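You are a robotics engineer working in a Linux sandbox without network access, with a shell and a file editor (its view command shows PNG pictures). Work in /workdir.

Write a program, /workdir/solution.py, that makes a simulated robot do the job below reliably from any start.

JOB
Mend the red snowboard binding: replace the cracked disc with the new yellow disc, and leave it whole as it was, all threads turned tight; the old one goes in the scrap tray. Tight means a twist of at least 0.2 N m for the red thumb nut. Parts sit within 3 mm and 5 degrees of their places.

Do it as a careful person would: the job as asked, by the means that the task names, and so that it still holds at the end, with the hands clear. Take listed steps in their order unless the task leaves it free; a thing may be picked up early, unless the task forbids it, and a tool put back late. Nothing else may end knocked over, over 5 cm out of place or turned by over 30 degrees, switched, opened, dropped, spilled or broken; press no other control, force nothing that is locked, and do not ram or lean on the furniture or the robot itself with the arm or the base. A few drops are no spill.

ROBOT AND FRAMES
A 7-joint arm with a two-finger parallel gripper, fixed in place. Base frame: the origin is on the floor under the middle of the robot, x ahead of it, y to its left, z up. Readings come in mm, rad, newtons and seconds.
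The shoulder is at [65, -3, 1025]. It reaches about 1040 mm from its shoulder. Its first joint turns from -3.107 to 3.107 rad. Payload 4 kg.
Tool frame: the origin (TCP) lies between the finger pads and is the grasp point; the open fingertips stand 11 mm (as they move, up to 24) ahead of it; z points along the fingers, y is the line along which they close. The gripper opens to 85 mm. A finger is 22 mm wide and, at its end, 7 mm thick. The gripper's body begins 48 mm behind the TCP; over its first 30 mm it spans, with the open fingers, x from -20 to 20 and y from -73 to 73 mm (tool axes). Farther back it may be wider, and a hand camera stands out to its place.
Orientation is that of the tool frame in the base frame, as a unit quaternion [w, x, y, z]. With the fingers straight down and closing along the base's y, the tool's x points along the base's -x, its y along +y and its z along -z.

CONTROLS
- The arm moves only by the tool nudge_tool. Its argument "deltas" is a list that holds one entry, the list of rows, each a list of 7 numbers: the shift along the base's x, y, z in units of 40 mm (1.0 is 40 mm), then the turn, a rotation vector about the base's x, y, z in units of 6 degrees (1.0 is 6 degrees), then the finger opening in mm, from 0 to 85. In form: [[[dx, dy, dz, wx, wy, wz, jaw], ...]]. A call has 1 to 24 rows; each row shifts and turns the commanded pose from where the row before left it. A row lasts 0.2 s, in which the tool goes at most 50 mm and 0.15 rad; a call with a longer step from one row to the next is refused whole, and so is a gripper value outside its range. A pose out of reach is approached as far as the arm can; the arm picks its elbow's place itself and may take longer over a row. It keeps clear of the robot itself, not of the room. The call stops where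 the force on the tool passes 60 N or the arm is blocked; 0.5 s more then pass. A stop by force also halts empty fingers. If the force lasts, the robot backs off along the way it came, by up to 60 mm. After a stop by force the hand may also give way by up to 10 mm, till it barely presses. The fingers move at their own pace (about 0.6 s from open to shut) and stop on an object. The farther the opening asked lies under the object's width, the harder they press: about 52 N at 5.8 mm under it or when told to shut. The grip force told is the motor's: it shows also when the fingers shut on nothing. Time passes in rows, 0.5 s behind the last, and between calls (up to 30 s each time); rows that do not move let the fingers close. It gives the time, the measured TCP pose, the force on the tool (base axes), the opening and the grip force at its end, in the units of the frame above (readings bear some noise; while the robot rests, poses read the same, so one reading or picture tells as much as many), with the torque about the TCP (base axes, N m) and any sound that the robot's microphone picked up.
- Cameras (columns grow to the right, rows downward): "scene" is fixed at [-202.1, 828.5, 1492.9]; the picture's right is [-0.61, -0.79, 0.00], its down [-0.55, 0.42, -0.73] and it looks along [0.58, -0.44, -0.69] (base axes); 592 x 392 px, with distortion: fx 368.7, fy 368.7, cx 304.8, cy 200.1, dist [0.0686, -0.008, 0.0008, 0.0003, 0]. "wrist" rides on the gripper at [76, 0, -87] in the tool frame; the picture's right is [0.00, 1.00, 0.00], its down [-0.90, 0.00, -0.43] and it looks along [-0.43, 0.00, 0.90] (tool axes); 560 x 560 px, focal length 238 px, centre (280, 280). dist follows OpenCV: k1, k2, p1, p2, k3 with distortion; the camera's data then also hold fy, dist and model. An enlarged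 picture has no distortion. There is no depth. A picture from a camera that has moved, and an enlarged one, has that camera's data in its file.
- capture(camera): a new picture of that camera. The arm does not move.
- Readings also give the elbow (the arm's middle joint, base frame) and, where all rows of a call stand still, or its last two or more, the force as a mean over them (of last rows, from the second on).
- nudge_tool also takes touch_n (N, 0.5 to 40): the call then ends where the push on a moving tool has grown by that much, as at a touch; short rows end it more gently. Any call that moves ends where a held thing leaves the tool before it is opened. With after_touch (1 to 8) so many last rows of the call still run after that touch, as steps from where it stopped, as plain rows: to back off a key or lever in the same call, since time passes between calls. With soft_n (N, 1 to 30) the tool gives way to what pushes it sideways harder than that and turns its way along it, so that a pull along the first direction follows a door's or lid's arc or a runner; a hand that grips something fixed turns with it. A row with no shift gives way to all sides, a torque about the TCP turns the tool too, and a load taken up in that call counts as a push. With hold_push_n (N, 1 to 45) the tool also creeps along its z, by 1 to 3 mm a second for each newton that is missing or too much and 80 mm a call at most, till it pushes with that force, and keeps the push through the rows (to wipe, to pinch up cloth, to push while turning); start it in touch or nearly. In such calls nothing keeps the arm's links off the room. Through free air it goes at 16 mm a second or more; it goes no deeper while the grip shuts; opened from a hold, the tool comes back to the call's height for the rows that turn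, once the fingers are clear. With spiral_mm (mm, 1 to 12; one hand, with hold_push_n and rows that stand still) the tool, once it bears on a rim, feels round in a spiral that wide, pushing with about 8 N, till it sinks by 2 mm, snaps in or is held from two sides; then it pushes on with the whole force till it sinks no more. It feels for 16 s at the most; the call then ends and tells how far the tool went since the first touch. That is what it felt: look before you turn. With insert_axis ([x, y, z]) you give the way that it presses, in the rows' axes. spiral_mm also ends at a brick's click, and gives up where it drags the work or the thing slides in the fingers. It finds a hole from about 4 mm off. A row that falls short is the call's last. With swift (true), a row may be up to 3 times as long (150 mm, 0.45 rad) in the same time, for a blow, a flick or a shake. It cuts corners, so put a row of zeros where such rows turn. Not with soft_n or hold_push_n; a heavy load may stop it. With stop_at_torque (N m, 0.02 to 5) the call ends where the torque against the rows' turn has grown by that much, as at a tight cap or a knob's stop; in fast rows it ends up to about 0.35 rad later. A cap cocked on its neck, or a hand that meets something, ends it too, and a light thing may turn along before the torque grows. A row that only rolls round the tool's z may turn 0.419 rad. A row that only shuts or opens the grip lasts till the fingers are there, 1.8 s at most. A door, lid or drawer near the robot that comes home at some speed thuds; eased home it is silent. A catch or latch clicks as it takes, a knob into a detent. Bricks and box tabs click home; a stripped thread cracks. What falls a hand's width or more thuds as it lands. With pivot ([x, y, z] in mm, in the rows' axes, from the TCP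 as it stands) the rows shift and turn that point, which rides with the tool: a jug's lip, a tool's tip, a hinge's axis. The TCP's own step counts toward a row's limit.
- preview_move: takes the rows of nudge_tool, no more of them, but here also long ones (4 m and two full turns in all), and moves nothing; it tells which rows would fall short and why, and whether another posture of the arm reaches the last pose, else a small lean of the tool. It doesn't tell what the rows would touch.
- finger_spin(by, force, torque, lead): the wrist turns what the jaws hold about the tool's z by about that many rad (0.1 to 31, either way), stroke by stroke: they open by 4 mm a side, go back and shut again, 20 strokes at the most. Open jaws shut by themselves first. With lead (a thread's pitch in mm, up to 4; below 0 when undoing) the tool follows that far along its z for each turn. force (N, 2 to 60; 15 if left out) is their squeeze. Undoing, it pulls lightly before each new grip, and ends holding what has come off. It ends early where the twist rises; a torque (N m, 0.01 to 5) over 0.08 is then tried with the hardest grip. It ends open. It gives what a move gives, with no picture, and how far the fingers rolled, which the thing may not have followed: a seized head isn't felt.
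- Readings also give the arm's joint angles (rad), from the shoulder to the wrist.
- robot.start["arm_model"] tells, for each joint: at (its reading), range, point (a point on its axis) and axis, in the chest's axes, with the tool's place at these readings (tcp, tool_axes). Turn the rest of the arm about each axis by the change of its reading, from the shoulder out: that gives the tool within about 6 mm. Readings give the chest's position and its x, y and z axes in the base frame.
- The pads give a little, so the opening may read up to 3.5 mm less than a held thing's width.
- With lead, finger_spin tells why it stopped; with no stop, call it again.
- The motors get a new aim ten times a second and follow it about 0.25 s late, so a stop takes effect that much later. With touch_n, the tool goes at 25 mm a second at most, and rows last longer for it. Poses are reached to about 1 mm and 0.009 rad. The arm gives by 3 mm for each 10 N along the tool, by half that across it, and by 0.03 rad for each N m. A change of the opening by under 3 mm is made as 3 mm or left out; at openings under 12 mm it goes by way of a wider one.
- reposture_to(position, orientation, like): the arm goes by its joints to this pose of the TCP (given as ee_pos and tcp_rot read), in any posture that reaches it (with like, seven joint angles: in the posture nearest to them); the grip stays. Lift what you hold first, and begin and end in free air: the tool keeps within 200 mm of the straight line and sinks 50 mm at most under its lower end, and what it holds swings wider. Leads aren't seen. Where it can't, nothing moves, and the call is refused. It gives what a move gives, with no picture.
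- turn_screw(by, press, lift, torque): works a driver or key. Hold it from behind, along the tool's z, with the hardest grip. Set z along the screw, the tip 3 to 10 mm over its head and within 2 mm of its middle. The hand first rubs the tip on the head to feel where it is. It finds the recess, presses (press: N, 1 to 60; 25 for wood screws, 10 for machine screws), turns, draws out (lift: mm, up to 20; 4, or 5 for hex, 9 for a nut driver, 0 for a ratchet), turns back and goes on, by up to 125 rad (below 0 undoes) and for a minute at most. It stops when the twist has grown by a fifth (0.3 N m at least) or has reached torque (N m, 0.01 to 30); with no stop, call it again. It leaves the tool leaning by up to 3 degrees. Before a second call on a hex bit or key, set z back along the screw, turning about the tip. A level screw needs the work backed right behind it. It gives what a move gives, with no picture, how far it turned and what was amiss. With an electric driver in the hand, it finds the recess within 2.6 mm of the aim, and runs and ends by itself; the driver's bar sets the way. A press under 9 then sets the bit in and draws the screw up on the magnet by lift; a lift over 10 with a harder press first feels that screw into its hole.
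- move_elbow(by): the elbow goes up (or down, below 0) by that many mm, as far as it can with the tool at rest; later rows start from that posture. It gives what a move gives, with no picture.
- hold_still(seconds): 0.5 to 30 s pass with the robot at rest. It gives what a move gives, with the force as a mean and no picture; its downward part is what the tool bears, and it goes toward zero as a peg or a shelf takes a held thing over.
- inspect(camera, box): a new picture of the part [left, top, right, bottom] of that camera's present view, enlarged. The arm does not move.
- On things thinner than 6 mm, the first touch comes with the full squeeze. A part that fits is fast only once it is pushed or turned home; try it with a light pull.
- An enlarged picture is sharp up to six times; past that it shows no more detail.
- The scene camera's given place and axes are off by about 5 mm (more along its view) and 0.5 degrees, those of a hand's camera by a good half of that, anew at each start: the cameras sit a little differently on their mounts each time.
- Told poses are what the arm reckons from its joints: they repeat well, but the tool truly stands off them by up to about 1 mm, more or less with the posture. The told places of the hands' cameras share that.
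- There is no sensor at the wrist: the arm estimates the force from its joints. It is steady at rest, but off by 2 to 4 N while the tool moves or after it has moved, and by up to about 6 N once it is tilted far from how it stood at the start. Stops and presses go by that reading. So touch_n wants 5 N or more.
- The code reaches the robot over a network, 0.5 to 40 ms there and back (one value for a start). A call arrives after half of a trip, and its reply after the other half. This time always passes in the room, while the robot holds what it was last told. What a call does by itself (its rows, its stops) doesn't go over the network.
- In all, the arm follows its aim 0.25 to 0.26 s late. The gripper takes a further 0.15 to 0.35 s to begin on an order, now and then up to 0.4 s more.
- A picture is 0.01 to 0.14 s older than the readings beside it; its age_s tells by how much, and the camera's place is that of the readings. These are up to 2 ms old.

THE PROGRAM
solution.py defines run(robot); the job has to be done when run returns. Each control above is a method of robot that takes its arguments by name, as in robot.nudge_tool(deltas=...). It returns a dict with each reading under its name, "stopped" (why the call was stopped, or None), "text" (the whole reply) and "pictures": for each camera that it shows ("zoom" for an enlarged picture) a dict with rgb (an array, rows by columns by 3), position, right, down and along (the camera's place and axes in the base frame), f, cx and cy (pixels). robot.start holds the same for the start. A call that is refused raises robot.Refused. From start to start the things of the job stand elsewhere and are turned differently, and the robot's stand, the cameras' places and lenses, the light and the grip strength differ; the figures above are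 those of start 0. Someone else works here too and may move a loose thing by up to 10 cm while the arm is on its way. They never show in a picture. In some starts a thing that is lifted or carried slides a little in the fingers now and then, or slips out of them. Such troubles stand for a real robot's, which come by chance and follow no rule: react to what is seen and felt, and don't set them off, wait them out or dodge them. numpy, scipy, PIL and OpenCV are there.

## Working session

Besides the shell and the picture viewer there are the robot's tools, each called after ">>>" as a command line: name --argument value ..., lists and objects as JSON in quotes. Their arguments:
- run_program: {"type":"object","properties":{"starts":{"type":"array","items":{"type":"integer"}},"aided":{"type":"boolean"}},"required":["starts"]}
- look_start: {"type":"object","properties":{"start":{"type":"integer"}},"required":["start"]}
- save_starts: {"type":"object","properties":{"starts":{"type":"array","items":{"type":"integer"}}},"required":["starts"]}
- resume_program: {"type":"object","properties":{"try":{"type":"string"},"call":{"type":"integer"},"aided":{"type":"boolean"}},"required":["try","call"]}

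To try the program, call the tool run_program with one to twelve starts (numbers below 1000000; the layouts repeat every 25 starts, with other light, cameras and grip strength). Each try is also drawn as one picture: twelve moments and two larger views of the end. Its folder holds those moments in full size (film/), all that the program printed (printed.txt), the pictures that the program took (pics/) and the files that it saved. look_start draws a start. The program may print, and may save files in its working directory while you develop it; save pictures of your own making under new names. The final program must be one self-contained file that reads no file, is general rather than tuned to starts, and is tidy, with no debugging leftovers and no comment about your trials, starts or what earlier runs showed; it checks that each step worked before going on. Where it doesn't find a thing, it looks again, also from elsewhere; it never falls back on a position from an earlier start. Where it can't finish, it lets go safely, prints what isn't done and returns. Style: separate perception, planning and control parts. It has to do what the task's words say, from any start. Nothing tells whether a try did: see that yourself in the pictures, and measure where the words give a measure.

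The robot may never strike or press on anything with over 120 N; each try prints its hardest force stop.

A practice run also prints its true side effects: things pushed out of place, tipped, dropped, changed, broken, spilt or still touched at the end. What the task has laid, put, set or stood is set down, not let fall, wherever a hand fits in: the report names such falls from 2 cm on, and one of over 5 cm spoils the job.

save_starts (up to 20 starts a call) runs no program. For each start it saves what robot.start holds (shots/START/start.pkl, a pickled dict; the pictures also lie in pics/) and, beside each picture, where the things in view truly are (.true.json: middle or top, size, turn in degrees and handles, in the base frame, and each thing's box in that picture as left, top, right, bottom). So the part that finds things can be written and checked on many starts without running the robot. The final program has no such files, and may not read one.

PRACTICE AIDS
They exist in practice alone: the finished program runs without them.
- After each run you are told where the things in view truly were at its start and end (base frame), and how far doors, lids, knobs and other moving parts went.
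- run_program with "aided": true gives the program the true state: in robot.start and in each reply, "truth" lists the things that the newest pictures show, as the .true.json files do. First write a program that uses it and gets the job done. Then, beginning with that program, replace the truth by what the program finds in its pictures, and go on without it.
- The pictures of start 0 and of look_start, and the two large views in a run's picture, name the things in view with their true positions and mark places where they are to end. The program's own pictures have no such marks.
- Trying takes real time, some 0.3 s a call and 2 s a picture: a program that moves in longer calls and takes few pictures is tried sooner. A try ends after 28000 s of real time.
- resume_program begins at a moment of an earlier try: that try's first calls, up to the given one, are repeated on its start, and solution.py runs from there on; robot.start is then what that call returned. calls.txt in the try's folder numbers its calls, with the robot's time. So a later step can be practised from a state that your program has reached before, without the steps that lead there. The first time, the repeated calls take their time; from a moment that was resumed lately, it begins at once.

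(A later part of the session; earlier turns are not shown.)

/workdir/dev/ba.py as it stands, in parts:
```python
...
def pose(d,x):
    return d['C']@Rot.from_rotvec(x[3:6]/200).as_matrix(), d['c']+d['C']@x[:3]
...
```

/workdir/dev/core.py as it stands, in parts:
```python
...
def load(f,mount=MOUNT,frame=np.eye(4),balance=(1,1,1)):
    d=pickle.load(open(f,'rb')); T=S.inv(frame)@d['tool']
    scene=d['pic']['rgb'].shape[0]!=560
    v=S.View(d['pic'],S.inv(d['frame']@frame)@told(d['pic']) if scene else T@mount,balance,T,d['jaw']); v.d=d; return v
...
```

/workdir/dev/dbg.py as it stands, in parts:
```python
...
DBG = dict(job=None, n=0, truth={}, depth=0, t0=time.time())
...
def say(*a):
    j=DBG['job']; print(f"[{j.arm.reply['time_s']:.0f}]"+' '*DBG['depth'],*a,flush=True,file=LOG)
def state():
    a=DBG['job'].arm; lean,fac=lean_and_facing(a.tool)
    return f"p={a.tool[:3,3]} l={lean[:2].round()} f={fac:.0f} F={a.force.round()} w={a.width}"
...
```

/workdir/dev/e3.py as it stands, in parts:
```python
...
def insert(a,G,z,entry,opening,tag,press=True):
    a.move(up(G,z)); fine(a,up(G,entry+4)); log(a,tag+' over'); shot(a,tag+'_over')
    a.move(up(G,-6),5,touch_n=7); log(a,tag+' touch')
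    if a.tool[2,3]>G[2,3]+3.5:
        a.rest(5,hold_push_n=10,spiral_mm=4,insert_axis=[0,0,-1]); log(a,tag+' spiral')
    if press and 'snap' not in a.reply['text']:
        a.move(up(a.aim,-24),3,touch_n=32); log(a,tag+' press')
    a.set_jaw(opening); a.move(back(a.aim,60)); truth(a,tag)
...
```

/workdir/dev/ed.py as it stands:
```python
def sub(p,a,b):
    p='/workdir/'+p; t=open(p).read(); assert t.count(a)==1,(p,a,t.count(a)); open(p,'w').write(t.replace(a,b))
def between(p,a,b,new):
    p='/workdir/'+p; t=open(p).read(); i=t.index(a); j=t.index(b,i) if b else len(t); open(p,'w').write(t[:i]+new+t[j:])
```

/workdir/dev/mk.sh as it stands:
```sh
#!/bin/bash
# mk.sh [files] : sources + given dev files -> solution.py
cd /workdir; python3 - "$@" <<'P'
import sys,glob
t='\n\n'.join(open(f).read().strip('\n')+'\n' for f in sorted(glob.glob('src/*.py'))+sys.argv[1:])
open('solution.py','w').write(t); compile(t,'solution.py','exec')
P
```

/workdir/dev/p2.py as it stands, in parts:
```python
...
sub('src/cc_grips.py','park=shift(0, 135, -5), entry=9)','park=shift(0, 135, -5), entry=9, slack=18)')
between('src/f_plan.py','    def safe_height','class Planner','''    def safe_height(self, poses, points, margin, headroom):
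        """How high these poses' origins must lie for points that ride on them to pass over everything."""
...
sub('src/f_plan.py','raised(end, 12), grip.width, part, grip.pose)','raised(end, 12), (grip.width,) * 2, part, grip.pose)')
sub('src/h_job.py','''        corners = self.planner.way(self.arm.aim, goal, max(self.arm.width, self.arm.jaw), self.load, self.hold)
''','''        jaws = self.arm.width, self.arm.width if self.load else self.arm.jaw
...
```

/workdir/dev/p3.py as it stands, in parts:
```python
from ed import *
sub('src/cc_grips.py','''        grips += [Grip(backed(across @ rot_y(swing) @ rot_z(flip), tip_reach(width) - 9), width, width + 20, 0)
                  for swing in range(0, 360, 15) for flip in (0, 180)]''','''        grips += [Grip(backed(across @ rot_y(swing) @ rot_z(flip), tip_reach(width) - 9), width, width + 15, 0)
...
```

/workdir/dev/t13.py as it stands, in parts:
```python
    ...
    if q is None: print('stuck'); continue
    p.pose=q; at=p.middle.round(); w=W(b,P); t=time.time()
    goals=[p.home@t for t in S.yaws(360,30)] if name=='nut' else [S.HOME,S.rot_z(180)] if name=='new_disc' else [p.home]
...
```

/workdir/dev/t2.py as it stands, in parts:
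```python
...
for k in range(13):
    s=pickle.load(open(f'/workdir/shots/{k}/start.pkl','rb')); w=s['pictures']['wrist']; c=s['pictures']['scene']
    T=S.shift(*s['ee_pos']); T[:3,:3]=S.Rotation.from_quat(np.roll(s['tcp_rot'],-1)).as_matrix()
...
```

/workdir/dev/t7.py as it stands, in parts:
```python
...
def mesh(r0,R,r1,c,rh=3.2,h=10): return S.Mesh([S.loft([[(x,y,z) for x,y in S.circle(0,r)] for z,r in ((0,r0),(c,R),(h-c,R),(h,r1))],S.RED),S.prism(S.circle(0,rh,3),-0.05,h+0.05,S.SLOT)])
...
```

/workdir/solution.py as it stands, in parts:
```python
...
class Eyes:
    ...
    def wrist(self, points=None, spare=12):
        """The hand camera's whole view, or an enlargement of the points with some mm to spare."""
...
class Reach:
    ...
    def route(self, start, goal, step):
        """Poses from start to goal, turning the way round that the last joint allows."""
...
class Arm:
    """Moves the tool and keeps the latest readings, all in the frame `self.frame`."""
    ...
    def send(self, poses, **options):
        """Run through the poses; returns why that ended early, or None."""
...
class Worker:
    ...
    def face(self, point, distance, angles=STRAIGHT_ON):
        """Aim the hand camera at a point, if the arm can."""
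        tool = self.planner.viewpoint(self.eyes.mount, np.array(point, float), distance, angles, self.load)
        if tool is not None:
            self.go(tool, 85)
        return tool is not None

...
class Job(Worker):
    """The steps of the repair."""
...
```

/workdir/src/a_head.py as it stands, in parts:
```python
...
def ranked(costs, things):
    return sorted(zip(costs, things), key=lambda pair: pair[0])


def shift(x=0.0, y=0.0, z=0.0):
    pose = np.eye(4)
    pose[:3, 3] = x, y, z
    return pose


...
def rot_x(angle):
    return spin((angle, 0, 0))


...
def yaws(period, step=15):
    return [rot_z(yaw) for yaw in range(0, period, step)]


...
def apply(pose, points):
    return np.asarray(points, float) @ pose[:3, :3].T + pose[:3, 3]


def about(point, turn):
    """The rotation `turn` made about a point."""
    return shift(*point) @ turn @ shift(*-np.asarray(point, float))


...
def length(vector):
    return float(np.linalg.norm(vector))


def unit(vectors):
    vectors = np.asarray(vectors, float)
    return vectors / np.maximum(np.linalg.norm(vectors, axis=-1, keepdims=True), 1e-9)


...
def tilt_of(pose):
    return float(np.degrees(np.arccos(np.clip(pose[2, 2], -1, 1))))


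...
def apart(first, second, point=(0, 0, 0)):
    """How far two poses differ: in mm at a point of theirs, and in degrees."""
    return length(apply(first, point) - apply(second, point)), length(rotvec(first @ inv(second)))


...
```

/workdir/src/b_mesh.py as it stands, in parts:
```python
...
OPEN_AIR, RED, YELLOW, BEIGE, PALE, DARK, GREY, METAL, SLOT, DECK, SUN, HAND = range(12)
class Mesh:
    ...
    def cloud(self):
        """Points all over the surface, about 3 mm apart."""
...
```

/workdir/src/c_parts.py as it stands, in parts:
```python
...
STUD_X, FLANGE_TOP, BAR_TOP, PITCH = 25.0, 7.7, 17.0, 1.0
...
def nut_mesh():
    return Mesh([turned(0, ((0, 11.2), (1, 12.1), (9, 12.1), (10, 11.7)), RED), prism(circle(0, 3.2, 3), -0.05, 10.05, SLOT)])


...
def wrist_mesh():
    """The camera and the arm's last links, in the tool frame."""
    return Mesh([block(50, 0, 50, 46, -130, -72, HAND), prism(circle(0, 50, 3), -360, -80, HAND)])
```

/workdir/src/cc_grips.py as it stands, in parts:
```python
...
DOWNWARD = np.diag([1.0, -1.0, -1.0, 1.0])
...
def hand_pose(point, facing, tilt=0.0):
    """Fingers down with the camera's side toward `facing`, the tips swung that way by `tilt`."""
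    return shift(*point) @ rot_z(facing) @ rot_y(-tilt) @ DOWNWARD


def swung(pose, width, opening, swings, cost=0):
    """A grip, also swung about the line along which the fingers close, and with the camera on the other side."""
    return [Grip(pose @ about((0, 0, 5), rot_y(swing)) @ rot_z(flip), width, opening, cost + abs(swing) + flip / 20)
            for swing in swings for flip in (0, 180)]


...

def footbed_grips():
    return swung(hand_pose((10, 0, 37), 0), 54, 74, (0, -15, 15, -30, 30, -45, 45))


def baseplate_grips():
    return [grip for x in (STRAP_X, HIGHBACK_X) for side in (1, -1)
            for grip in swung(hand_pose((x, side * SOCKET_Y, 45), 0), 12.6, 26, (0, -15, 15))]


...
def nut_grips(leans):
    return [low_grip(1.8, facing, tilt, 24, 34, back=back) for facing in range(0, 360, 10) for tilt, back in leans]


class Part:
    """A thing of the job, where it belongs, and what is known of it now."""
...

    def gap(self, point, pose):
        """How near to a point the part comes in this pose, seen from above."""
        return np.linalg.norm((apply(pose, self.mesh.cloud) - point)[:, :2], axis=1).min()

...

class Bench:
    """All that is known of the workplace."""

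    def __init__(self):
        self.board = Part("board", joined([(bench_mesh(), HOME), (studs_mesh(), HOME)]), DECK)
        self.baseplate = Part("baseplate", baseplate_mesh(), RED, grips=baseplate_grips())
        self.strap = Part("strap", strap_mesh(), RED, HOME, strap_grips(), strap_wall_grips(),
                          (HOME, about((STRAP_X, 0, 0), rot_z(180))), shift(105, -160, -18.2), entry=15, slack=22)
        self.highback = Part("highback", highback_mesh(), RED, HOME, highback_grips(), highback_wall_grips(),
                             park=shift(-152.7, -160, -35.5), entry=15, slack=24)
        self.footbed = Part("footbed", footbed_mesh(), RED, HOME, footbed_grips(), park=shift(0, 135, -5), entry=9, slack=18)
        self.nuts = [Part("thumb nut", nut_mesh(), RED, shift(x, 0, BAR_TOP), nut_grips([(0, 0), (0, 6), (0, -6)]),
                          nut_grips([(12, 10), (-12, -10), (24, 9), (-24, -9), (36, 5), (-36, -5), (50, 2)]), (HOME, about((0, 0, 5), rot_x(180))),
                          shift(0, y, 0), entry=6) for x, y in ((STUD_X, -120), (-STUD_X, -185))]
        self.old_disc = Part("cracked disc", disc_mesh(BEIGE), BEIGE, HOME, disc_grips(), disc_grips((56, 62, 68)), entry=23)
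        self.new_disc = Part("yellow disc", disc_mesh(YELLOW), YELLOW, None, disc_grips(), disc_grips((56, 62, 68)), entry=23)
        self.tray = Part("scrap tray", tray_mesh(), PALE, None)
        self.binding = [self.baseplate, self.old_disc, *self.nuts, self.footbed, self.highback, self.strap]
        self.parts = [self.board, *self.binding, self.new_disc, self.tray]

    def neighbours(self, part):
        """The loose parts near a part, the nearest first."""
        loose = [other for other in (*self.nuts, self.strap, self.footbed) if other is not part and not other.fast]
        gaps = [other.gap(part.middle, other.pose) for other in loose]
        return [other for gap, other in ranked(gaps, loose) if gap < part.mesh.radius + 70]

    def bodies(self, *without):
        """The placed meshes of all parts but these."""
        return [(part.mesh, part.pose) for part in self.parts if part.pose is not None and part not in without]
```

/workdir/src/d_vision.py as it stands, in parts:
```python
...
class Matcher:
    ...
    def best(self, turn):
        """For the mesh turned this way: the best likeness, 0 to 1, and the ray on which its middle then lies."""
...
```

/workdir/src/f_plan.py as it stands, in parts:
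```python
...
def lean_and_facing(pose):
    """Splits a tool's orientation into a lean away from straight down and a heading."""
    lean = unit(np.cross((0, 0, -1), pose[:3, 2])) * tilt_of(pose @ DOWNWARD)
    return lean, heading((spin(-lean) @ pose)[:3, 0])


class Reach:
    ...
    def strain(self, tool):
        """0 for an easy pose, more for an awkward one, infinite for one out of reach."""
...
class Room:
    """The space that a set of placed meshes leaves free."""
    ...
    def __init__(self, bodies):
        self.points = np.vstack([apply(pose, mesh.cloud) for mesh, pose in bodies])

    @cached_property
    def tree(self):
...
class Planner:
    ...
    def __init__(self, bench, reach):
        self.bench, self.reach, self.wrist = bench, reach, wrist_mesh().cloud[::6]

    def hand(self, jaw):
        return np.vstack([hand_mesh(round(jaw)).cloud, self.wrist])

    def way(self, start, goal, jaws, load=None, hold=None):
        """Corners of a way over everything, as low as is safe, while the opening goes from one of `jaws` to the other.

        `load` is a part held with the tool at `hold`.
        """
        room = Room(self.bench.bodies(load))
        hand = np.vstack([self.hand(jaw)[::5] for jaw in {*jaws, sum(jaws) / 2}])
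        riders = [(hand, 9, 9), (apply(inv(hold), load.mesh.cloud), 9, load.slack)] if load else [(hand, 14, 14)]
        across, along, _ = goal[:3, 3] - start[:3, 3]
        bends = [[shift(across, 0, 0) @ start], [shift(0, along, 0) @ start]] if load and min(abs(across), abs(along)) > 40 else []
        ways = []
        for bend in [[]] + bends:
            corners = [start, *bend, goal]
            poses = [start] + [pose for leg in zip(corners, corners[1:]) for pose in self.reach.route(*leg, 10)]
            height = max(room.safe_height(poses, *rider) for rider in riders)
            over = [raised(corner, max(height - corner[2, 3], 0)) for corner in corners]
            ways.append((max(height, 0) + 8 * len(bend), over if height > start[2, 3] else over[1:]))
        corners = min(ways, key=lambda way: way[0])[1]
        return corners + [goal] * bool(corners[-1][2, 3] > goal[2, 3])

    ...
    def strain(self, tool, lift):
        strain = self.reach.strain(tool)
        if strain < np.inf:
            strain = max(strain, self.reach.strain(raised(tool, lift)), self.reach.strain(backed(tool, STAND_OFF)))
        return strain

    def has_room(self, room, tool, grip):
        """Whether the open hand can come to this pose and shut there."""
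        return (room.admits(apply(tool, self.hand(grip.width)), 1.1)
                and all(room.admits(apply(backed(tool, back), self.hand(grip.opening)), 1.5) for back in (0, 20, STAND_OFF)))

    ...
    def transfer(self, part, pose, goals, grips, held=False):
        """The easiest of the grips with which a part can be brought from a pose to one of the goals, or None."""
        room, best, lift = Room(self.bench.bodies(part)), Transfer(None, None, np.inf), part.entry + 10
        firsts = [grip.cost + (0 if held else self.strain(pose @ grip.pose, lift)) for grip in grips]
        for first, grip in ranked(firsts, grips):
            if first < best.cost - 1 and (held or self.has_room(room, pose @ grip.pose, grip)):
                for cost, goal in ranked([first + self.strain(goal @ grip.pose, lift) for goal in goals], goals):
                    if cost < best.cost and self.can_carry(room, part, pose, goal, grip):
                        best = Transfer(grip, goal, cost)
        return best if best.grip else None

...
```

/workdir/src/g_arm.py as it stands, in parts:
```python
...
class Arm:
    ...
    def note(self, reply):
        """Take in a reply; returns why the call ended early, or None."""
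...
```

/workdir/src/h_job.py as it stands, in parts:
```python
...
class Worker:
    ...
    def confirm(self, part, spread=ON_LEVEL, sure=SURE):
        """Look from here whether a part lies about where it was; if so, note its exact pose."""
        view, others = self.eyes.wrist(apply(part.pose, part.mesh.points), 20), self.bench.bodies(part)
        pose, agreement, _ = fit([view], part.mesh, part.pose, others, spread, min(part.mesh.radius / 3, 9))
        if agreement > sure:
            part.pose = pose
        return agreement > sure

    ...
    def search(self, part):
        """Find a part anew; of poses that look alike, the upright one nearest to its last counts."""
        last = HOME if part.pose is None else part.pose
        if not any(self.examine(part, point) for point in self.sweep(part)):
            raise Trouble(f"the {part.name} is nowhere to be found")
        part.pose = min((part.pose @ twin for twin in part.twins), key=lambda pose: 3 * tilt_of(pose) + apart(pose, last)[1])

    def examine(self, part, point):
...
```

```bash
cd /workdir/dev; pkill -f t13.py; timeout 300 python3 -m cProfile -o /tmp/prof t13.py 2 nut 10 0; python3 -c "
import pstats; pstats.Stats('/tmp/prof').sort_stats('cumtime').print_stats(22)" | cut -c1-130 | tail -24
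```

```text
ok  [-523.   28.] [ -26. -101.] -65 thumb:0->[-25   0] 0s
ok  [-622.  -72.] [  -5. -154.] -27 strap:0->[  0 135] thumb:12->[ -15 -120] thumb:0->[25  0] 28s
ok  [-455.  -80.] [ -41. -137.] -5 thumb:12->[   0 -120] thumb:0->[25  0] 15s
ok  [-572. -122.] [ -37. -165.] 35 thumb:12->[ -15 -200] thumb:0->[-25   0] 33s
ok  [-522.   78.] [ 15. -85.] 1 strap:0->[ 20 360] thumb:0->[25  0] 36s
ok  [-622.  -23.] [   5. -154.] 26 strap:15->[  0 135] thumb:0->[25  0] 23s
ok  [-472.  -72.] [  36. -156.] -25 thumb:12->[110 335] thumb:0->[-25   0] 18s
ok  [-573.  -23.] [ -22. -232.] 14 thumb:0->[-25   0] 0s
ok  [-523.   28.] [ -75. -235.] -10 thumb:0->[-25   0] 0s
ok  [-622.  -72.] [ -66. -243.] 0 thumb:0->[-25   0] 0s
nut bad 0 of 10 {1: 4, 3: 1, 2: 5}
    534/1    0.005    0.000  160.109  160.109 {built-in method builtins.exec}
        1    0.011    0.011  160.109  160.109 t13.py:1(<module>)
    13/10    0.005    0.000  153.712   15.371 S:1522(bring)
        7    0.051    0.007  149.438   21.348 S:1086(stopover)
      681    0.314    0.000  105.760    0.155 S:1051(transfer)
    40544    0.103    0.000   67.510    0.002 S:1038(has_room)
    59511   23.061    0.000   61.779    0.001 S:977(misses)
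    52135    0.106    0.000   59.877    0.001 S:974(admits)
   132263    0.251    0.000   56.772    0.000 S:1032(strain)
   295260    4.088    0.000   56.110    0.000 S:911(strain)
    73860    0.055    0.000   43.349    0.001 {built-in method builtins.any}
    50269    0.196    0.000   43.234    0.001 S:1043(suits)
   492701    0.679    0.000   42.170    0.000 S:907(twist)
   495739    3.325    0.000   38.693    0.000 S:892(lean_and_facing)
    42146    0.027    0.000   31.884    0.001 S:1095(<genexpr>)
    62317    0.197    0.000   26.202    0.000 S:970(skyline)
     1292    0.043    0.000   25.232    0.020 S:1046(can_carry)
     1287    0.088    0.000   21.412    0.017 S:1002(way)
      548   13.095    0.024   17.174    0.031 S:957(tree)
     1835    0.022    0.000   16.593    0.009 S:961(heights)
```

```bash
cd /workdir/dev; python3 - <<'P'
from ed import *
sub('src/f_plan.py','''lean = unit(np.cross((0, 0, -1), pose[:3, 2])) * tilt_of(pose @ DOWNWARD)''','''lean = unit((pose[1, 2], -pose[0, 2], 0)) * tilt_of(pose @ DOWNWARD)''')
sub('src/f_plan.py','''        self.points = np.vstack([apply(pose, mesh.cloud) for mesh, pose in bodies])
''','''        self.points = np.vstack([apply(pose, mesh.cloud) for mesh, pose in bodies])
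        self.skyline = lru_cache(self.skyline)
''')
sub('src/f_plan.py','''        self.bench, self.reach, self.wrist = bench, reach, wrist_mesh().cloud[::6]
''','''        self.bench, self.reach, self.wrist = bench, reach, wrist_mesh().cloud[::6]
        self.last_room = None, None

    def room(self, without):
        """The free space as it is now, but for one part."""
        bodies = self.bench.bodies(without)
        key = [(id(mesh), pose.tobytes()) for mesh, pose in bodies]
        if key != self.last_room[0]:
            self.last_room = key, Room(bodies)
        return self.last_room[1]
''')
t=open('../src/f_plan.py').read()
t=t.replace('Room(self.bench.bodies(load))','self.room(load)').replace('Room(self.bench.bodies(part))','self.room(part)')
open('../src/f_plan.py','w').write(t)
sub('src/f_plan.py','''        for first, grip in ranked(firsts, grips):
            if first < best.cost - 1 and (held or self.has_room(room, pose @ grip.pose, grip)):
                for cost, goal in ranked([first + self.strain(goal @ grip.pose, lift) for goal in goals], goals):
''','''        ways = [length(apply(goal - pose, part.mesh.middle)) / 50 for goal in goals]
        for first, grip in ranked(firsts, grips):
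            if first + min(ways, default=np.inf) < best.cost - 1 and (held or self.has_room(room, pose @ grip.pose, grip)):
                costs = [first + way + self.strain(goal @ grip.pose, lift) for way, goal in zip(ways, goals)]
                for cost, goal in ranked(costs, goals):
''')
P
(timeout 570 python3 t13.py 1 nut 60 2 > /tmp/a.txt 2>&1 &) ; timeout 570 python3 t13.py 3 nut 60 2; sleep 5; cat /tmp/a.txt
```

```text
ok  [-572. -122.] [  9. -79.] 16 strap:0->[ 132 -160] thumb:12->[ -15 -120] thumb:0->[25  0] 24s
BAD [-572. -122.] [  -2. -241.] 32 strap:0->[ 132 -160] 39s
BAD [-472.  -72.] [  -4. -241.] 14 strap:0->[ 132 -160] 30s
nut bad 2 of 60 {1: 28, 2: 31, 3: 1}
ok  [-622.  -72.] [   5. -241.] -37 strap:0->[-132   20] thumb:12->[  65 -160] thumb:0->[-25   0] 20s
ok  [-572. -122.] [  -5. -154.] -3 strap:0->[ 132 -160] thumb:12->[ -15 -120] thumb:0->[25  0] 25s
```

```bash
cd /workdir/dev; python3 - <<'P'
from ed import *
sub('src/cc_grips.py','''    def gap(self, point, pose):''','''    def note(self, pose, last):
        """Of the poses that look like the one seen, take the upright one nearest to the last."""
        self.pose = min((pose @ twin for twin in self.twins), key=lambda twin: 3 * tilt_of(twin) + apart(twin, last)[1])

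    def gap(self, point, pose):''')
sub('src/h_job.py','''        """Find a part anew; of poses that look alike, the upright one nearest to its last counts."""
''','''        """Find a part anew."""
''')
sub('src/h_job.py','''        part.pose = min((part.pose @ twin for twin in part.twins), key=lambda pose: 3 * tilt_of(pose) + apart(pose, last)[1])
''','''        part.note(part.pose, last)
''')
sub('src/h_job.py','''        if agreement > sure:
            part.pose = pose
''','''        if agreement > sure:
            part.note(pose, part.pose)
''')
between('src/cc_grips.py','        self.nuts = [','        self.old_disc =','''        self.nuts = [thumb_nut(shift(x, 0, BAR_TOP), shift(0, y, 0)) for x, y in ((STUD_X, -120), (-STUD_X, -185))]
''')
sub('src/cc_grips.py','''class Bench:''','''def thumb_nut(home, park):
    twins = [turn @ about((0, 0, 5), rot_x(flip)) for turn in yaws(360, 2) for flip in (0, 180)]
    leaning = [(12, 10), (-12, -10), (24, 9), (-24, -9), (36, 5), (-36, -5), (50, 2)]
    return Part("thumb nut", nut_mesh(), RED, home, nut_grips([(0, 0), (0, 6), (0, -6)]), nut_grips(leaning), twins, park, 6)


class Bench:''')
sub('dev/t13.py','    p.pose=q; at=','    p.note(q,p.pose); at=')
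P
(timeout 570 python3 t13.py 4 nut 60 2 > /tmp/a.txt 2>&1 &) ; timeout 200 python3 t13.py 2 new_disc 80 1; timeout 150 python3 t13.py 2 strap 30 1;  timeout 150 python3 t13.py 2 footbed 30 1; sleep 5; cat /tmp/a.txt
```

```text
BAD [-622.  -23.] [ 98. 253.] -53  1s
BAD [-572. -122.] [220. 393.] 174  1s
BAD [-572.  -73.] [ 89. 258.] -71  2s
BAD [-572.  -73.] [111. 261.] 65  2s
BAD [-622.  -72.] [100. 278.] 175  1s
BAD [-622.  -23.] [106. 259.] -27  2s
new_disc bad 6 of 80 {1: 74, 0: 6}
BAD [-455.  -80.] [  88. -230.] 53  4s
BAD [-622.  -72.] [  86. -192.] -14  3s
BAD [-455.  -80.] [ 63. -94.] -52  4s
strap bad 3 of 30 {1: 27, 0: 3}
BAD [-522.   78.] [ 31. 114.] -21  0s
BAD [-622.  -23.] [ 31. 114.] -20  0s
BAD [-572. -122.] [-49. 108.] 22  0s
BAD [-522.   78.] [ 40. 113.] -26  0s
BAD [-622.  -23.] [ 86. 100.] -56  0s
BAD [-523.   28.] [88. 96.] -30  0s
BAD [-622.  -23.] [-62. 107.] 39  0s
BAD [-522.   78.] [-86. 173.] -44  0s
footbed bad 8 of 30 {1: 22, 0: 8}
BAD [-573.  -23.] [  -3. -241.] 11 strap:0->[-132   20] 82s
```

```bash
cd /workdir/dev; python3 - <<'P'
from ed import *
between('src/cc_grips.py','def footbed_grips(','def baseplate_grips','''def footbed_grips(places):
    return [grip for x, width, opening in places
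            for grip in swung(hand_pose((x, 0, 37), 0), width, opening, (0, -15, 15, -30, 30, -45, 45))]


''')
sub('src/cc_grips.py','''HOME, footbed_grips(), park=shift(0, 135, -5), entry=9, slack=18)''','''HOME, footbed_grips([(10, 54, 74)]),
                            footbed_grips([(10, 54, 64), (66, 60, 70), (-57, 75, 85)]), park=shift(0, 135, -5),
                            entry=9, slack=18)''')
P
timeout 250 python3 t13.py 2 footbed 30 1; cat /tmp/a.txt | tr -d '\0'; python3 - <<'P'
import sys; sys.path.insert(0,'/workdir/dev')
import pickle
d=pickle.load(open('/workdir/shots/0/start.pkl','rb')); print(d.keys()); p=d['pictures']['scene']; print(p['position'],p['f'],p['cx'])
P
```

```text
ok  [-522.   78.] [ 31. 114.] -21 footb:0->[  5 135] footb:0->[5 0] 0s
ok  [-622.  -23.] [ 31. 114.] -20 footb:0->[  5 135] footb:0->[5 0] 0s
ok  [-572. -122.] [-49. 108.] 22 footb:0->[  0 135] footb:0->[5 0] 0s
ok  [-522.   78.] [ 40. 113.] -26 footb:0->[  5 135] footb:0->[5 0] 0s
ok  [-622.  -23.] [ 86. 100.] -56 footb:0->[  5 135] footb:0->[5 0] 0s
ok  [-523.   28.] [88. 96.] -30 footb:0->[  5 135] footb:0->[5 0] 0s
ok  [-622.  -23.] [-62. 107.] 39 footb:0->[  0 135] footb:0->[5 0] 0s
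ok  [-522.   78.] [-86. 173.] -44 footb:0->[  0 135] footb:0->[5 0] 0s
footbed bad 0 of 30 {1: 22, 2: 8}
BAD [-573.  -23.] [  -3. -241.] 11 strap:0->[-132   20] 82s
dict_keys(['stopped', 'text', 'time_s', 'ee_pos', 'tcp_rot', 'wrist_force', 'wrist_torque', 'grip_width', 'grasp_force', 'joint angles', 'elbow', 'chest position', 'chest axes', 'pictures', 'arm_model'])
[-202.1  828.5 1492.9] 368.7 304.8
```

```bash
cd /workdir/dev; cat > inject.py <<'P'
# ---- practice only: drop loads on purpose to exercise the recoveries
KEYS=__KEYS__
PLAN=__PLAN__
STOP=__STOP__
_travel=Arm.travel
def _inj(s,corners,step):
    j=DBG['job']
    if 'todo' not in DBG:
        p=s.robot.start['pictures']['scene']; k=min(KEYS,key=lambda k:length(np.subtract(KEYS[k],[*p['position'],p['f']]))); DBG['todo']=[list(x) for x in PLAN.get(k,[])]
    if j.load and apart(s.aim,corners[-1])[0]>60:
        for item in DBG['todo']:
            if item[0]==j.load.name:
                item[1]-=1
                if item[1]==0:
                    poses=[]
                    for a,b in zip([s.aim]+corners,corners): poses+=s.reach.route(a,b,step)+[b]
                    xy=np.array([length((q-poses[0])[:2,3]) for q in poses]); cut=int(np.argmax(xy>=item[2]*xy.max()))
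                    cut=max(cut-2,0); s.send(poses[:cut]); s.jaw=min(s.width+14,85); s.send(poses[cut:cut+4] or [s.aim]*2)
                    say('INJECT drop',j.load.name,state()); raise Slipped
    return _travel(s,corners,step)
Arm.travel=_inj
_steps=Job.steps
def _st(s):
    for name,step in _steps(s):
        if STOP and name.startswith(STOP): break
        yield name,step
    yield 'last look',lambda:s.face((0,-40,0),380) and s.eyes.wrist()
Job.steps=_st
P
cat > mki.py <<'P'
import sys,pickle,os
plan,stop=eval(sys.argv[1]),sys.argv[2]
keys={}
for k in plan:
    p=pickle.load(open(f'/workdir/shots/{k}/start.pkl','rb'))['pictures']['scene']; keys[k]=[*map(float,p['position']),float(p['f'])]
open('/tmp/inj.py','w').write(open('/workdir/dev/inject.py').read().replace('__KEYS__',repr(keys)).replace('__PLAN__',repr(plan)).replace('__STOP__',repr(stop)))
os.system('/workdir/dev/mk.sh dev/dbg.py /tmp/inj.py')
P
python3 mki.py "{0:[('strap',1,.5),('footbed',1,.3)],1:[('strap',1,.9),('footbed',1,.6)],2:[('strap',1,.25),('footbed',1,.9)],3:[('highback',1,.3)],4:[('highback',1,.6)],5:[('highback',1,.95)],6:[('footbed',1,.45),('strap',1,.7)],7:[('strap',1,.8),('footbed',1,.15)],8:[('highback',1,.45)],9:[('highback',1,.8)],10:[('strap',1,.37),('footbed',1,.75)],11:[('highback',1,.12)]}" "note how"; tail -5 ../solution.py
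```

```text
    for name,step in _steps(s):
        if STOP and name.startswith(STOP): break
        yield name,step
    yield 'last look',lambda:s.face((0,-40,0),380) and s.eyes.wrist()
Job.steps=_st
```

>>> run_program --starts '[0,1,2,3,4,5,6,7,8,9,10,11]' --aided true

```text
start 0: the program ran to its end; ended at 218 s after 138 calls; force stops 0; side effects: none; picture: runs/021_start0/film.png
truly, at the start (base frame, mm): red baseplate middle [452.0, 353.0, 788.0], turned -45.0 degrees; yellow disc middle [465.0, 607.0, 748.0], turned -120.0 degrees; red-striped footbed middle [452.0, 353.0, 792.0], turned -45.0 degrees; red highback middle [497.0, 398.0, 849.0], turned -45.0 degrees; red strap middle [424.0, 325.0, 829.0], turned -45.0 degrees; cracked disc middle [449.0, 350.0, 781.0], turned -45.0 degrees; bind scrap top [113.0, 580.0, 744.0], turned -45.0 degrees; scrap tray middle [113.0, 580.0, 752.0], turned -45.0 degrees
truly, at the end (base frame, mm): red baseplate middle [452.0, 353.0, 788.0], turned -45.0 degrees; yellow disc middle [465.0, 607.0, 748.0], turned -120.0 degrees; red-striped footbed middle [452.0, 353.0, 793.0], turned -45.0 degrees; red highback middle [502.0, 177.0, 815.0], turned -44.0 degrees; red strap middle [611.0, 286.0, 811.0], turned -45.0 degrees; cracked disc middle [449.0, 350.0, 781.0], turned -45.0 degrees; bind scrap top [113.0, 580.0, 744.0], turned -45.0 degrees; blue strap middle [651.0, 99.0, 829.0], turned -45.0 degrees; blue highback middle [723.0, 172.0, 849.0], turned -45.0 degrees; blue-striped footbed middle [678.0, 127.0, 792.0], turned -45.0 degrees; green disc middle [675.0, 124.0, 781.0], turned -45.0 degrees; blue baseplate middle [678.0, 127.0, 788.0], turned -45.0 degrees
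Stopped: the footbed lies where the hand cannot take it. Not done: take off the footbed; last look.
real 716 cpu 56

start 1: the program ran to its end; ended at 292 s after 185 calls; force stops 0; side effects: none; picture: runs/021_start1/film.png
truly, at the start (base frame, mm): red baseplate middle [346.0, 388.0, 788.0], turned -45.0 degrees; yellow disc middle [298.0, 689.0, 748.0], turned -105.0 degrees; red-striped footbed middle [346.0, 389.0, 792.0], turned -45.0 degrees; red highback middle [391.0, 434.0, 849.0], turned -45.0 degrees; red strap middle [318.0, 361.0, 829.0], turned -45.0 degrees; cracked disc middle [343.0, 385.0, 781.0], turned -45.0 degrees; bind scrap top [61.0, 723.0, 744.0], turned 137.0 degrees; blue strap middle [544.0, 134.0, 829.0], turned -45.0 degrees
truly, at the end (base frame, mm): red baseplate middle [346.0, 388.0, 788.0], turned -45.0 degrees; yellow disc middle [298.0, 689.0, 748.0], turned -105.0 degrees; red thumb nut middle [325.0, 368.0, 794.0], turned -45.0 degrees; red thumb nut middle [361.0, 403.0, 794.0], turned -45.0 degrees; red-striped footbed middle [251.0, 485.0, 786.0], turned -45.0 degrees; red highback middle [397.0, 214.0, 815.0], turned -44.0 degrees; red strap middle [506.0, 323.0, 811.0], turned -45.0 degrees; cracked disc middle [343.0, 385.0, 781.0], turned -45.0 degrees; bind scrap top [61.0, 723.0, 744.0], turned 137.0 degrees; blue strap middle [544.0, 134.0, 829.0], turned -45.0 degrees; blue highback middle [617.0, 207.0, 849.0], turned -45.0 degrees; blue-striped footbed middle [572.0, 162.0, 792.0], turned -45.0 degrees; blue baseplate middle [572.0, 162.0, 788.0], turned -45.0 degrees; green disc middle [569.0, 159.0, 781.0], turned -45.0 degrees
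The binding is mended and the cracked disc lies in the scrap tray.
real 926 cpu 82

start 2: the program ran to its end; ended at 718 s after 296 calls; force stops 0; side effects: none; picture: runs/021_start2/film.png
truly, at the start (base frame, mm): red baseplate middle [346.0, 388.0, 788.0], turned -45.0 degrees; yellow disc middle [268.0, 772.0, 748.0], turned 26.0 degrees; red-striped footbed middle [346.0, 389.0, 792.0], turned -45.0 degrees; red highback middle [391.0, 434.0, 849.0], turned -45.0 degrees; red strap middle [318.0, 361.0, 829.0], turned -45.0 degrees; cracked disc middle [343.0, 385.0, 781.0], turned -45.0 degrees; bind scrap top [66.0, 624.0, 744.0], turned -82.0 degrees
truly, at the end (base frame, mm): red baseplate middle [346.0, 388.0, 788.0], turned -45.0 degrees; yellow disc middle [268.0, 772.0, 748.0], turned 26.0 degrees; red-striped footbed middle [346.0, 389.0, 792.0], turned -45.0 degrees; red highback middle [391.0, 434.0, 849.0], turned -45.0 degrees; red strap middle [348.0, 360.0, 806.0], turned -53.0 degrees; cracked disc middle [343.0, 385.0, 781.0], turned -45.0 degrees; bind scrap top [66.0, 624.0, 744.0], turned -82.0 degrees; leaflet middle [558.0, 623.0, 873.0], turned -36.0 degrees; blue strap middle [544.0, 134.0, 829.0], turned -45.0 degrees; blue highback middle [617.0, 207.0, 849.0], turned -45.0 degrees; blue-striped footbed middle [572.0, 162.0, 792.0], turned -45.0 degrees; blue baseplate middle [572.0, 162.0, 788.0], turned -45.0 degrees; green disc middle [569.0, 159.0, 781.0], turned -45.0 degrees; scrap tray middle [66.0, 624.0, 752.0], turned -82.0 degrees
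Stopped: the strap could not be brought to its place. Not done: take off the strap; take off the highback; take off the footbed; last look.
real 1875 cpu 354

start 3: the program ran to its end; ended at 192 s after 147 calls; force stops 0; side effects: none; picture: runs/021_start3/film.png
truly, at the start (base frame, mm): red baseplate middle [519.0, 80.0, 788.0], turned -90.0 degrees; yellow disc middle [631.0, 568.0, 748.0], turned -154.0 degrees; red-striped footbed middle [520.0, 80.0, 792.0], turned -90.0 degrees; red highback middle [583.0, 80.0, 849.0], turned -90.0 degrees; red strap middle [480.0, 80.0, 829.0], turned -90.0 degrees; cracked disc middle [515.0, 80.0, 781.0], turned -90.0 degrees; bind scrap top [440.0, 480.0, 744.0], turned -90.0 degrees; blue strap middle [480.0, -240.0, 829.0], turned -90.0 degrees; blue highback middle [583.0, -240.0, 849.0], turned -90.0 degrees; blue-striped footbed middle [519.0, -240.0, 792.0], turned -90.0 degrees; green disc middle [515.0, -240.0, 781.0], turned -90.0 degrees; blue baseplate middle [519.0, -240.0, 788.0], turned -90.0 degrees
truly, at the end (base frame, mm): red baseplate middle [519.0, 80.0, 788.0], turned -90.0 degrees; yellow disc middle [631.0, 568.0, 748.0], turned -154.0 degrees; red thumb nut middle [490.0, 80.0, 794.0], turned -90.0 degrees; red thumb nut middle [540.0, 80.0, 794.0], turned -90.0 degrees; red-striped footbed middle [519.0, 214.0, 786.0], turned -90.0 degrees; red highback middle [430.0, -81.0, 815.0], turned -90.0 degrees; red strap middle [586.0, -79.0, 811.0], turned -90.0 degrees; cracked disc middle [515.0, 80.0, 781.0], turned -90.0 degrees; bind scrap top [440.0, 480.0, 744.0], turned -90.0 degrees; blue strap middle [480.0, -240.0, 829.0], turned -90.0 degrees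; blue highback middle [583.0, -240.0, 849.0], turned -90.0 degrees; blue-striped footbed middle [519.0, -240.0, 792.0], turned -90.0 degrees; blue baseplate middle [519.0, -240.0, 788.0], turned -90.0 degrees; green disc middle [515.0, -240.0, 781.0], turned -90.0 degrees
The binding is mended and the cracked disc lies in the scrap tray.
real 625 cpu 16

start 4: the program ran to its end; ended at 201 s after 133 calls; force stops 0; side effects: none; picture: runs/021_start4/film.png
truly, at the start (base frame, mm): red baseplate middle [487.0, 317.0, 788.0], turned -45.0 degrees; yellow disc middle [387.0, 669.0, 748.0], turned -69.0 degrees; red-striped footbed middle [488.0, 318.0, 792.0], turned -45.0 degrees; red highback middle [533.0, 363.0, 849.0], turned -45.0 degrees; red strap middle [460.0, 290.0, 829.0], turned -45.0 degrees; cracked disc middle [484.0, 315.0, 781.0], turned -45.0 degrees; bind scrap top [148.0, 544.0, 744.0], turned -45.0 degrees; blue strap middle [686.0, 64.0, 829.0], turned -45.0 degrees; blue-striped footbed middle [714.0, 92.0, 792.0], turned -45.0 degrees; green disc middle [711.0, 88.0, 781.0], turned -45.0 degrees; blue baseplate middle [713.0, 91.0, 788.0], turned -45.0 degrees; blue highback middle [759.0, 137.0, 849.0], turned -45.0 degrees
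truly, at the end (base frame, mm): red baseplate middle [487.0, 318.0, 788.0], turned -45.0 degrees; yellow disc middle [387.0, 669.0, 748.0], turned -69.0 degrees; red thumb nut middle [467.0, 297.0, 794.0], turned -45.0 degrees; red thumb nut middle [502.0, 332.0, 794.0], turned -45.0 degrees; red-striped footbed middle [392.0, 414.0, 786.0], turned -45.0 degrees; red highback middle [537.0, 142.0, 815.0], turned -45.0 degrees; red strap middle [805.0, 371.0, 756.0], turned -15.0 degrees; cracked disc middle [484.0, 315.0, 781.0], turned -45.0 degrees; bind scrap top [148.0, 544.0, 744.0], turned -45.0 degrees; blue strap middle [686.0, 64.0, 829.0], turned -45.0 degrees; blue highback middle [759.0, 137.0, 849.0], turned -45.0 degrees; blue-striped footbed middle [714.0, 92.0, 792.0], turned -45.0 degrees; blue baseplate middle [713.0, 91.0, 788.0], turned -45.0 degrees; green disc middle [711.0, 88.0, 781.0], turned -45.0 degrees; leaflet middle [732.0, 600.0, 873.0], turned -43.0 degrees
The binding is mended and the cracked disc lies in the scrap tray.
real 687 cpu 34

start 5: the program ran to its end; ended at 1586 s after 1610 calls; force stops 0; side effects: none; picture: runs/021_start5/film.png
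truly, at the start (base frame, mm): red baseplate middle [381.0, 494.0, 788.0], turned -45.0 degrees; yellow disc middle [213.0, 836.0, 748.0], turned 109.0 degrees; red-striped footbed middle [381.0, 495.0, 792.0], turned -45.0 degrees; red highback middle [426.0, 540.0, 849.0], turned -45.0 degrees; red strap middle [353.0, 467.0, 829.0], turned -45.0 degrees; cracked disc middle [378.0, 492.0, 781.0], turned -45.0 degrees; bind scrap top [42.0, 721.0, 744.0], turned -45.0 degrees; blue strap middle [580.0, 241.0, 829.0], turned -45.0 degrees; blue-striped footbed middle [608.0, 268.0, 792.0], turned -45.0 degrees; blue highback middle [653.0, 313.0, 849.0], turned -45.0 degrees; green disc middle [605.0, 265.0, 781.0], turned -45.0 degrees; blue baseplate middle [607.0, 268.0, 788.0], turned -45.0 degrees
truly, at the end (base frame, mm): red baseplate middle [381.0, 494.0, 788.0], turned -45.0 degrees; yellow disc middle [213.0, 836.0, 748.0], turned 109.0 degrees; red-striped footbed middle [382.0, 495.0, 792.0], turned -45.0 degrees; red highback middle [483.0, 401.0, 800.0], turned -39.0 degrees; red strap middle [585.0, 476.0, 778.0], turned -41.0 degrees; cracked disc middle [378.0, 492.0, 781.0], turned -45.0 degrees; bind scrap top [42.0, 721.0, 744.0], turned -45.0 degrees; blue strap middle [580.0, 241.0, 829.0], turned -45.0 degrees; blue highback middle [653.0, 313.0, 849.0], turned -45.0 degrees; blue-striped footbed middle [608.0, 268.0, 792.0], turned -45.0 degrees; blue baseplate middle [607.0, 268.0, 788.0], turned -45.0 degrees; green disc middle [605.0, 265.0, 781.0], turned -45.0 degrees
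Stopped: the highback could not be brought to its place. Not done: take off the highback; take off the footbed; last look.
real 5895 cpu 156

start 6: the program ran to its end; ended at 301 s after 175 calls; force stops 0; side effects: none; picture: runs/021_start6/film.png
truly, at the start (base frame, mm): red baseplate middle [487.0, 459.0, 788.0], turned -45.0 degrees; yellow disc middle [380.0, 792.0, 748.0], turned -98.0 degrees; red-striped footbed middle [487.0, 459.0, 792.0], turned -45.0 degrees; red highback middle [532.0, 504.0, 849.0], turned -45.0 degrees; red strap middle [460.0, 431.0, 829.0], turned -45.0 degrees; cracked disc middle [484.0, 456.0, 781.0], turned -45.0 degrees; bind scrap top [204.0, 701.0, 744.0], turned 140.0 degrees
truly, at the end (base frame, mm): red baseplate middle [487.0, 459.0, 788.0], turned -45.0 degrees; yellow disc middle [380.0, 792.0, 748.0], turned -98.0 degrees; red-striped footbed middle [480.0, 465.0, 797.0], turned -37.0 degrees; red highback middle [536.0, 283.0, 815.0], turned -45.0 degrees; red strap middle [327.0, 772.0, 779.0], turned 105.0 degrees; cracked disc middle [484.0, 456.0, 781.0], turned -45.0 degrees; bind scrap top [204.0, 701.0, 744.0], turned 140.0 degrees; scrap tray middle [204.0, 701.0, 752.0], turned 140.0 degrees; leaflet middle [648.0, 815.0, 873.0], turned -52.0 degrees
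Stopped: the footbed lies where the hand cannot take it. Not done: take off the footbed; last look.
real 900 cpu 86

start 7: the program ran to its end; ended at 246 s after 140 calls; force stops 0; side effects: none; picture: runs/021_start7/film.png
truly, at the start (base frame, mm): red baseplate middle [452.0, 424.0, 788.0], turned -45.0 degrees; yellow disc middle [299.0, 824.0, 748.0], turned 141.0 degrees; red-striped footbed middle [452.0, 424.0, 792.0], turned -45.0 degrees; red highback middle [497.0, 469.0, 849.0], turned -45.0 degrees; red strap middle [424.0, 396.0, 829.0], turned -45.0 degrees; cracked disc middle [449.0, 421.0, 781.0], turned -45.0 degrees; bind scrap top [113.0, 651.0, 744.0], turned -45.0 degrees
truly, at the end (base frame, mm): red baseplate middle [452.0, 424.0, 788.0], turned -45.0 degrees; yellow disc middle [299.0, 824.0, 748.0], turned 141.0 degrees; red-striped footbed middle [452.0, 424.0, 793.0], turned -45.0 degrees; red highback middle [503.0, 247.0, 815.0], turned -45.0 degrees; red strap middle [613.0, 359.0, 811.0], turned -45.0 degrees; cracked disc middle [449.0, 421.0, 781.0], turned -45.0 degrees; bind scrap top [113.0, 651.0, 744.0], turned -45.0 degrees; blue strap middle [651.0, 170.0, 829.0], turned -45.0 degrees; blue highback middle [723.0, 243.0, 849.0], turned -45.0 degrees; blue-striped footbed middle [678.0, 198.0, 792.0], turned -45.0 degrees; green disc middle [675.0, 195.0, 781.0], turned -45.0 degrees; blue baseplate middle [678.0, 197.0, 788.0], turned -45.0 degrees
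Stopped: the footbed lies where the hand cannot take it. Not done: take off the footbed; last look.
real 797 cpu 80

start 8: the program ran to its end; ended at 1522 s after 1631 calls; force stops 0; side effects: none; picture: runs/021_start8/film.png
truly, at the start (base frame, mm): red baseplate middle [452.0, 424.0, 788.0], turned -45.0 degrees; yellow disc middle [265.0, 786.0, 748.0], turned 152.0 degrees; red-striped footbed middle [452.0, 424.0, 792.0], turned -45.0 degrees; red highback middle [497.0, 469.0, 849.0], turned -45.0 degrees; red strap middle [424.0, 396.0, 829.0], turned -45.0 degrees; cracked disc middle [449.0, 421.0, 781.0], turned -45.0 degrees; bind scrap top [113.0, 651.0, 744.0], turned -45.0 degrees
truly, at the end (base frame, mm): red baseplate middle [452.0, 424.0, 788.0], turned -45.0 degrees; yellow disc middle [265.0, 786.0, 748.0], turned 152.0 degrees; red thumb nut middle [467.0, 438.0, 794.0], turned -45.0 degrees; red-striped footbed middle [452.0, 424.0, 792.0], turned -45.0 degrees; red highback middle [543.0, 343.0, 801.0], turned -58.0 degrees; red strap middle [795.0, 434.0, 763.0], turned -78.0 degrees; cracked disc middle [449.0, 421.0, 781.0], turned -45.0 degrees; bind scrap top [113.0, 651.0, 744.0], turned -45.0 degrees; blue strap middle [651.0, 170.0, 829.0], turned -45.0 degrees; blue highback middle [723.0, 243.0, 849.0], turned -45.0 degrees; blue-striped footbed middle [678.0, 198.0, 792.0], turned -45.0 degrees; green disc middle [675.0, 195.0, 781.0], turned -45.0 degrees; blue baseplate middle [678.0, 197.0, 788.0], turned -45.0 degrees
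Stopped: the highback could not be brought to its place. Not done: take off the highback; take off the footbed; last look.
real 5685 cpu 73

start 9: the program ran to its end; ended at 1125 s after 1195 calls; force stops 0; side effects: none; picture: runs/021_start9/film.png
truly, at the start (base frame, mm): red baseplate middle [346.0, 388.0, 788.0], turned -45.0 degrees; yellow disc middle [250.0, 755.0, 748.0], turned 26.0 degrees; red-striped footbed middle [346.0, 389.0, 792.0], turned -45.0 degrees; red highback middle [391.0, 434.0, 849.0], turned -45.0 degrees; red strap middle [318.0, 361.0, 829.0], turned -45.0 degrees; cracked disc middle [343.0, 385.0, 781.0], turned -45.0 degrees; bind scrap top [7.0, 615.0, 744.0], turned -45.0 degrees; scrap tray middle [7.0, 615.0, 752.0], turned -45.0 degrees
truly, at the end (base frame, mm): red baseplate middle [346.0, 389.0, 788.0], turned -45.0 degrees; yellow disc middle [250.0, 755.0, 748.0], turned 26.0 degrees; red-striped footbed middle [346.0, 389.0, 792.0], turned -45.0 degrees; red highback middle [459.0, 277.0, 800.0], turned -45.0 degrees; red strap middle [620.0, 423.0, 778.0], turned -47.0 degrees; cracked disc middle [343.0, 386.0, 781.0], turned -45.0 degrees; blue strap middle [544.0, 134.0, 829.0], turned -45.0 degrees; blue highback middle [617.0, 207.0, 849.0], turned -45.0 degrees; blue-striped footbed middle [572.0, 162.0, 792.0], turned -45.0 degrees; blue thumb nut middle [552.0, 142.0, 794.0], turned -45.0 degrees; blue baseplate middle [572.0, 162.0, 788.0], turned -45.0 degrees; green disc middle [569.0, 159.0, 781.0], turned -45.0 degrees
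Stopped: the highback could not be brought to its place. Not done: take off the highback; take off the footbed; last look.
real 4103 cpu 84

start 10: the program ran to its end; ended at 345 s after 130 calls; force stops 0; side effects: bind red strap on the floor; picture: runs/021_start10/film.png
truly, at the start (base frame, mm): red baseplate middle [416.0, 459.0, 788.0], turned -45.0 degrees; yellow disc middle [306.0, 799.0, 748.0], turned -36.0 degrees; red-striped footbed middle [417.0, 459.0, 792.0], turned -45.0 degrees; red highback middle [462.0, 504.0, 849.0], turned -45.0 degrees; red strap middle [389.0, 431.0, 829.0], turned -45.0 degrees; cracked disc middle [414.0, 456.0, 781.0], turned -45.0 degrees; bind scrap top [78.0, 686.0, 744.0], turned -45.0 degrees; scrap tray middle [78.0, 686.0, 752.0], turned -45.0 degrees
truly, at the end (base frame, mm): red baseplate middle [416.0, 459.0, 788.0], turned -45.0 degrees; yellow disc middle [306.0, 799.0, 748.0], turned -36.0 degrees; red-striped footbed middle [417.0, 459.0, 792.0], turned -45.0 degrees; red highback middle [462.0, 504.0, 849.0], turned -45.0 degrees; cracked disc middle [414.0, 456.0, 781.0], turned -45.0 degrees; bind scrap top [78.0, 686.0, 744.0], turned -45.0 degrees; scrap tray middle [78.0, 686.0, 752.0], turned -45.0 degrees
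Stopped: the strap is nowhere to be found. Not done: take off the strap; take off the highback; take off the footbed; last look.
real 958 cpu 178

start 11: the program ran to its end; ended at 1315 s after 1420 calls; force stops 0; side effects: none; picture: runs/021_start11/film.png
truly, at the start (base frame, mm): red baseplate middle [452.0, 494.0, 788.0], turned -45.0 degrees; yellow disc middle [259.0, 832.0, 748.0], turned 171.0 degrees; red-striped footbed middle [452.0, 495.0, 792.0], turned -45.0 degrees; red highback middle [497.0, 540.0, 849.0], turned -45.0 degrees; red strap middle [424.0, 467.0, 829.0], turned -45.0 degrees; cracked disc middle [449.0, 492.0, 781.0], turned -45.0 degrees; bind scrap top [113.0, 721.0, 744.0], turned -45.0 degrees; scrap tray middle [113.0, 721.0, 752.0], turned -45.0 degrees
truly, at the end (base frame, mm): red baseplate middle [452.0, 495.0, 788.0], turned -45.0 degrees; yellow disc middle [259.0, 832.0, 748.0], turned 171.0 degrees; red-striped footbed middle [452.0, 495.0, 792.0], turned -45.0 degrees; red highback middle [570.0, 384.0, 800.0], turned -48.0 degrees; red strap middle [665.0, 509.0, 778.0], turned -149.0 degrees; cracked disc middle [449.0, 492.0, 781.0], turned -45.0 degrees; bind scrap top [113.0, 721.0, 744.0], turned -45.0 degrees; blue strap middle [650.0, 241.0, 829.0], turned -45.0 degrees; blue highback middle [723.0, 314.0, 849.0], turned -45.0 degrees; blue-striped footbed middle [678.0, 268.0, 792.0], turned -45.0 degrees; blue baseplate middle [678.0, 268.0, 788.0], turned -45.0 degrees; green disc middle [675.0, 265.0, 781.0], turned -45.0 degrees; leaflet middle [670.0, 795.0, 873.0], turned -59.0 degrees
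Stopped: the highback could not be brought to its place. Not done: take off the highback; take off the footbed; last look.
real 4855 cpu 69
```

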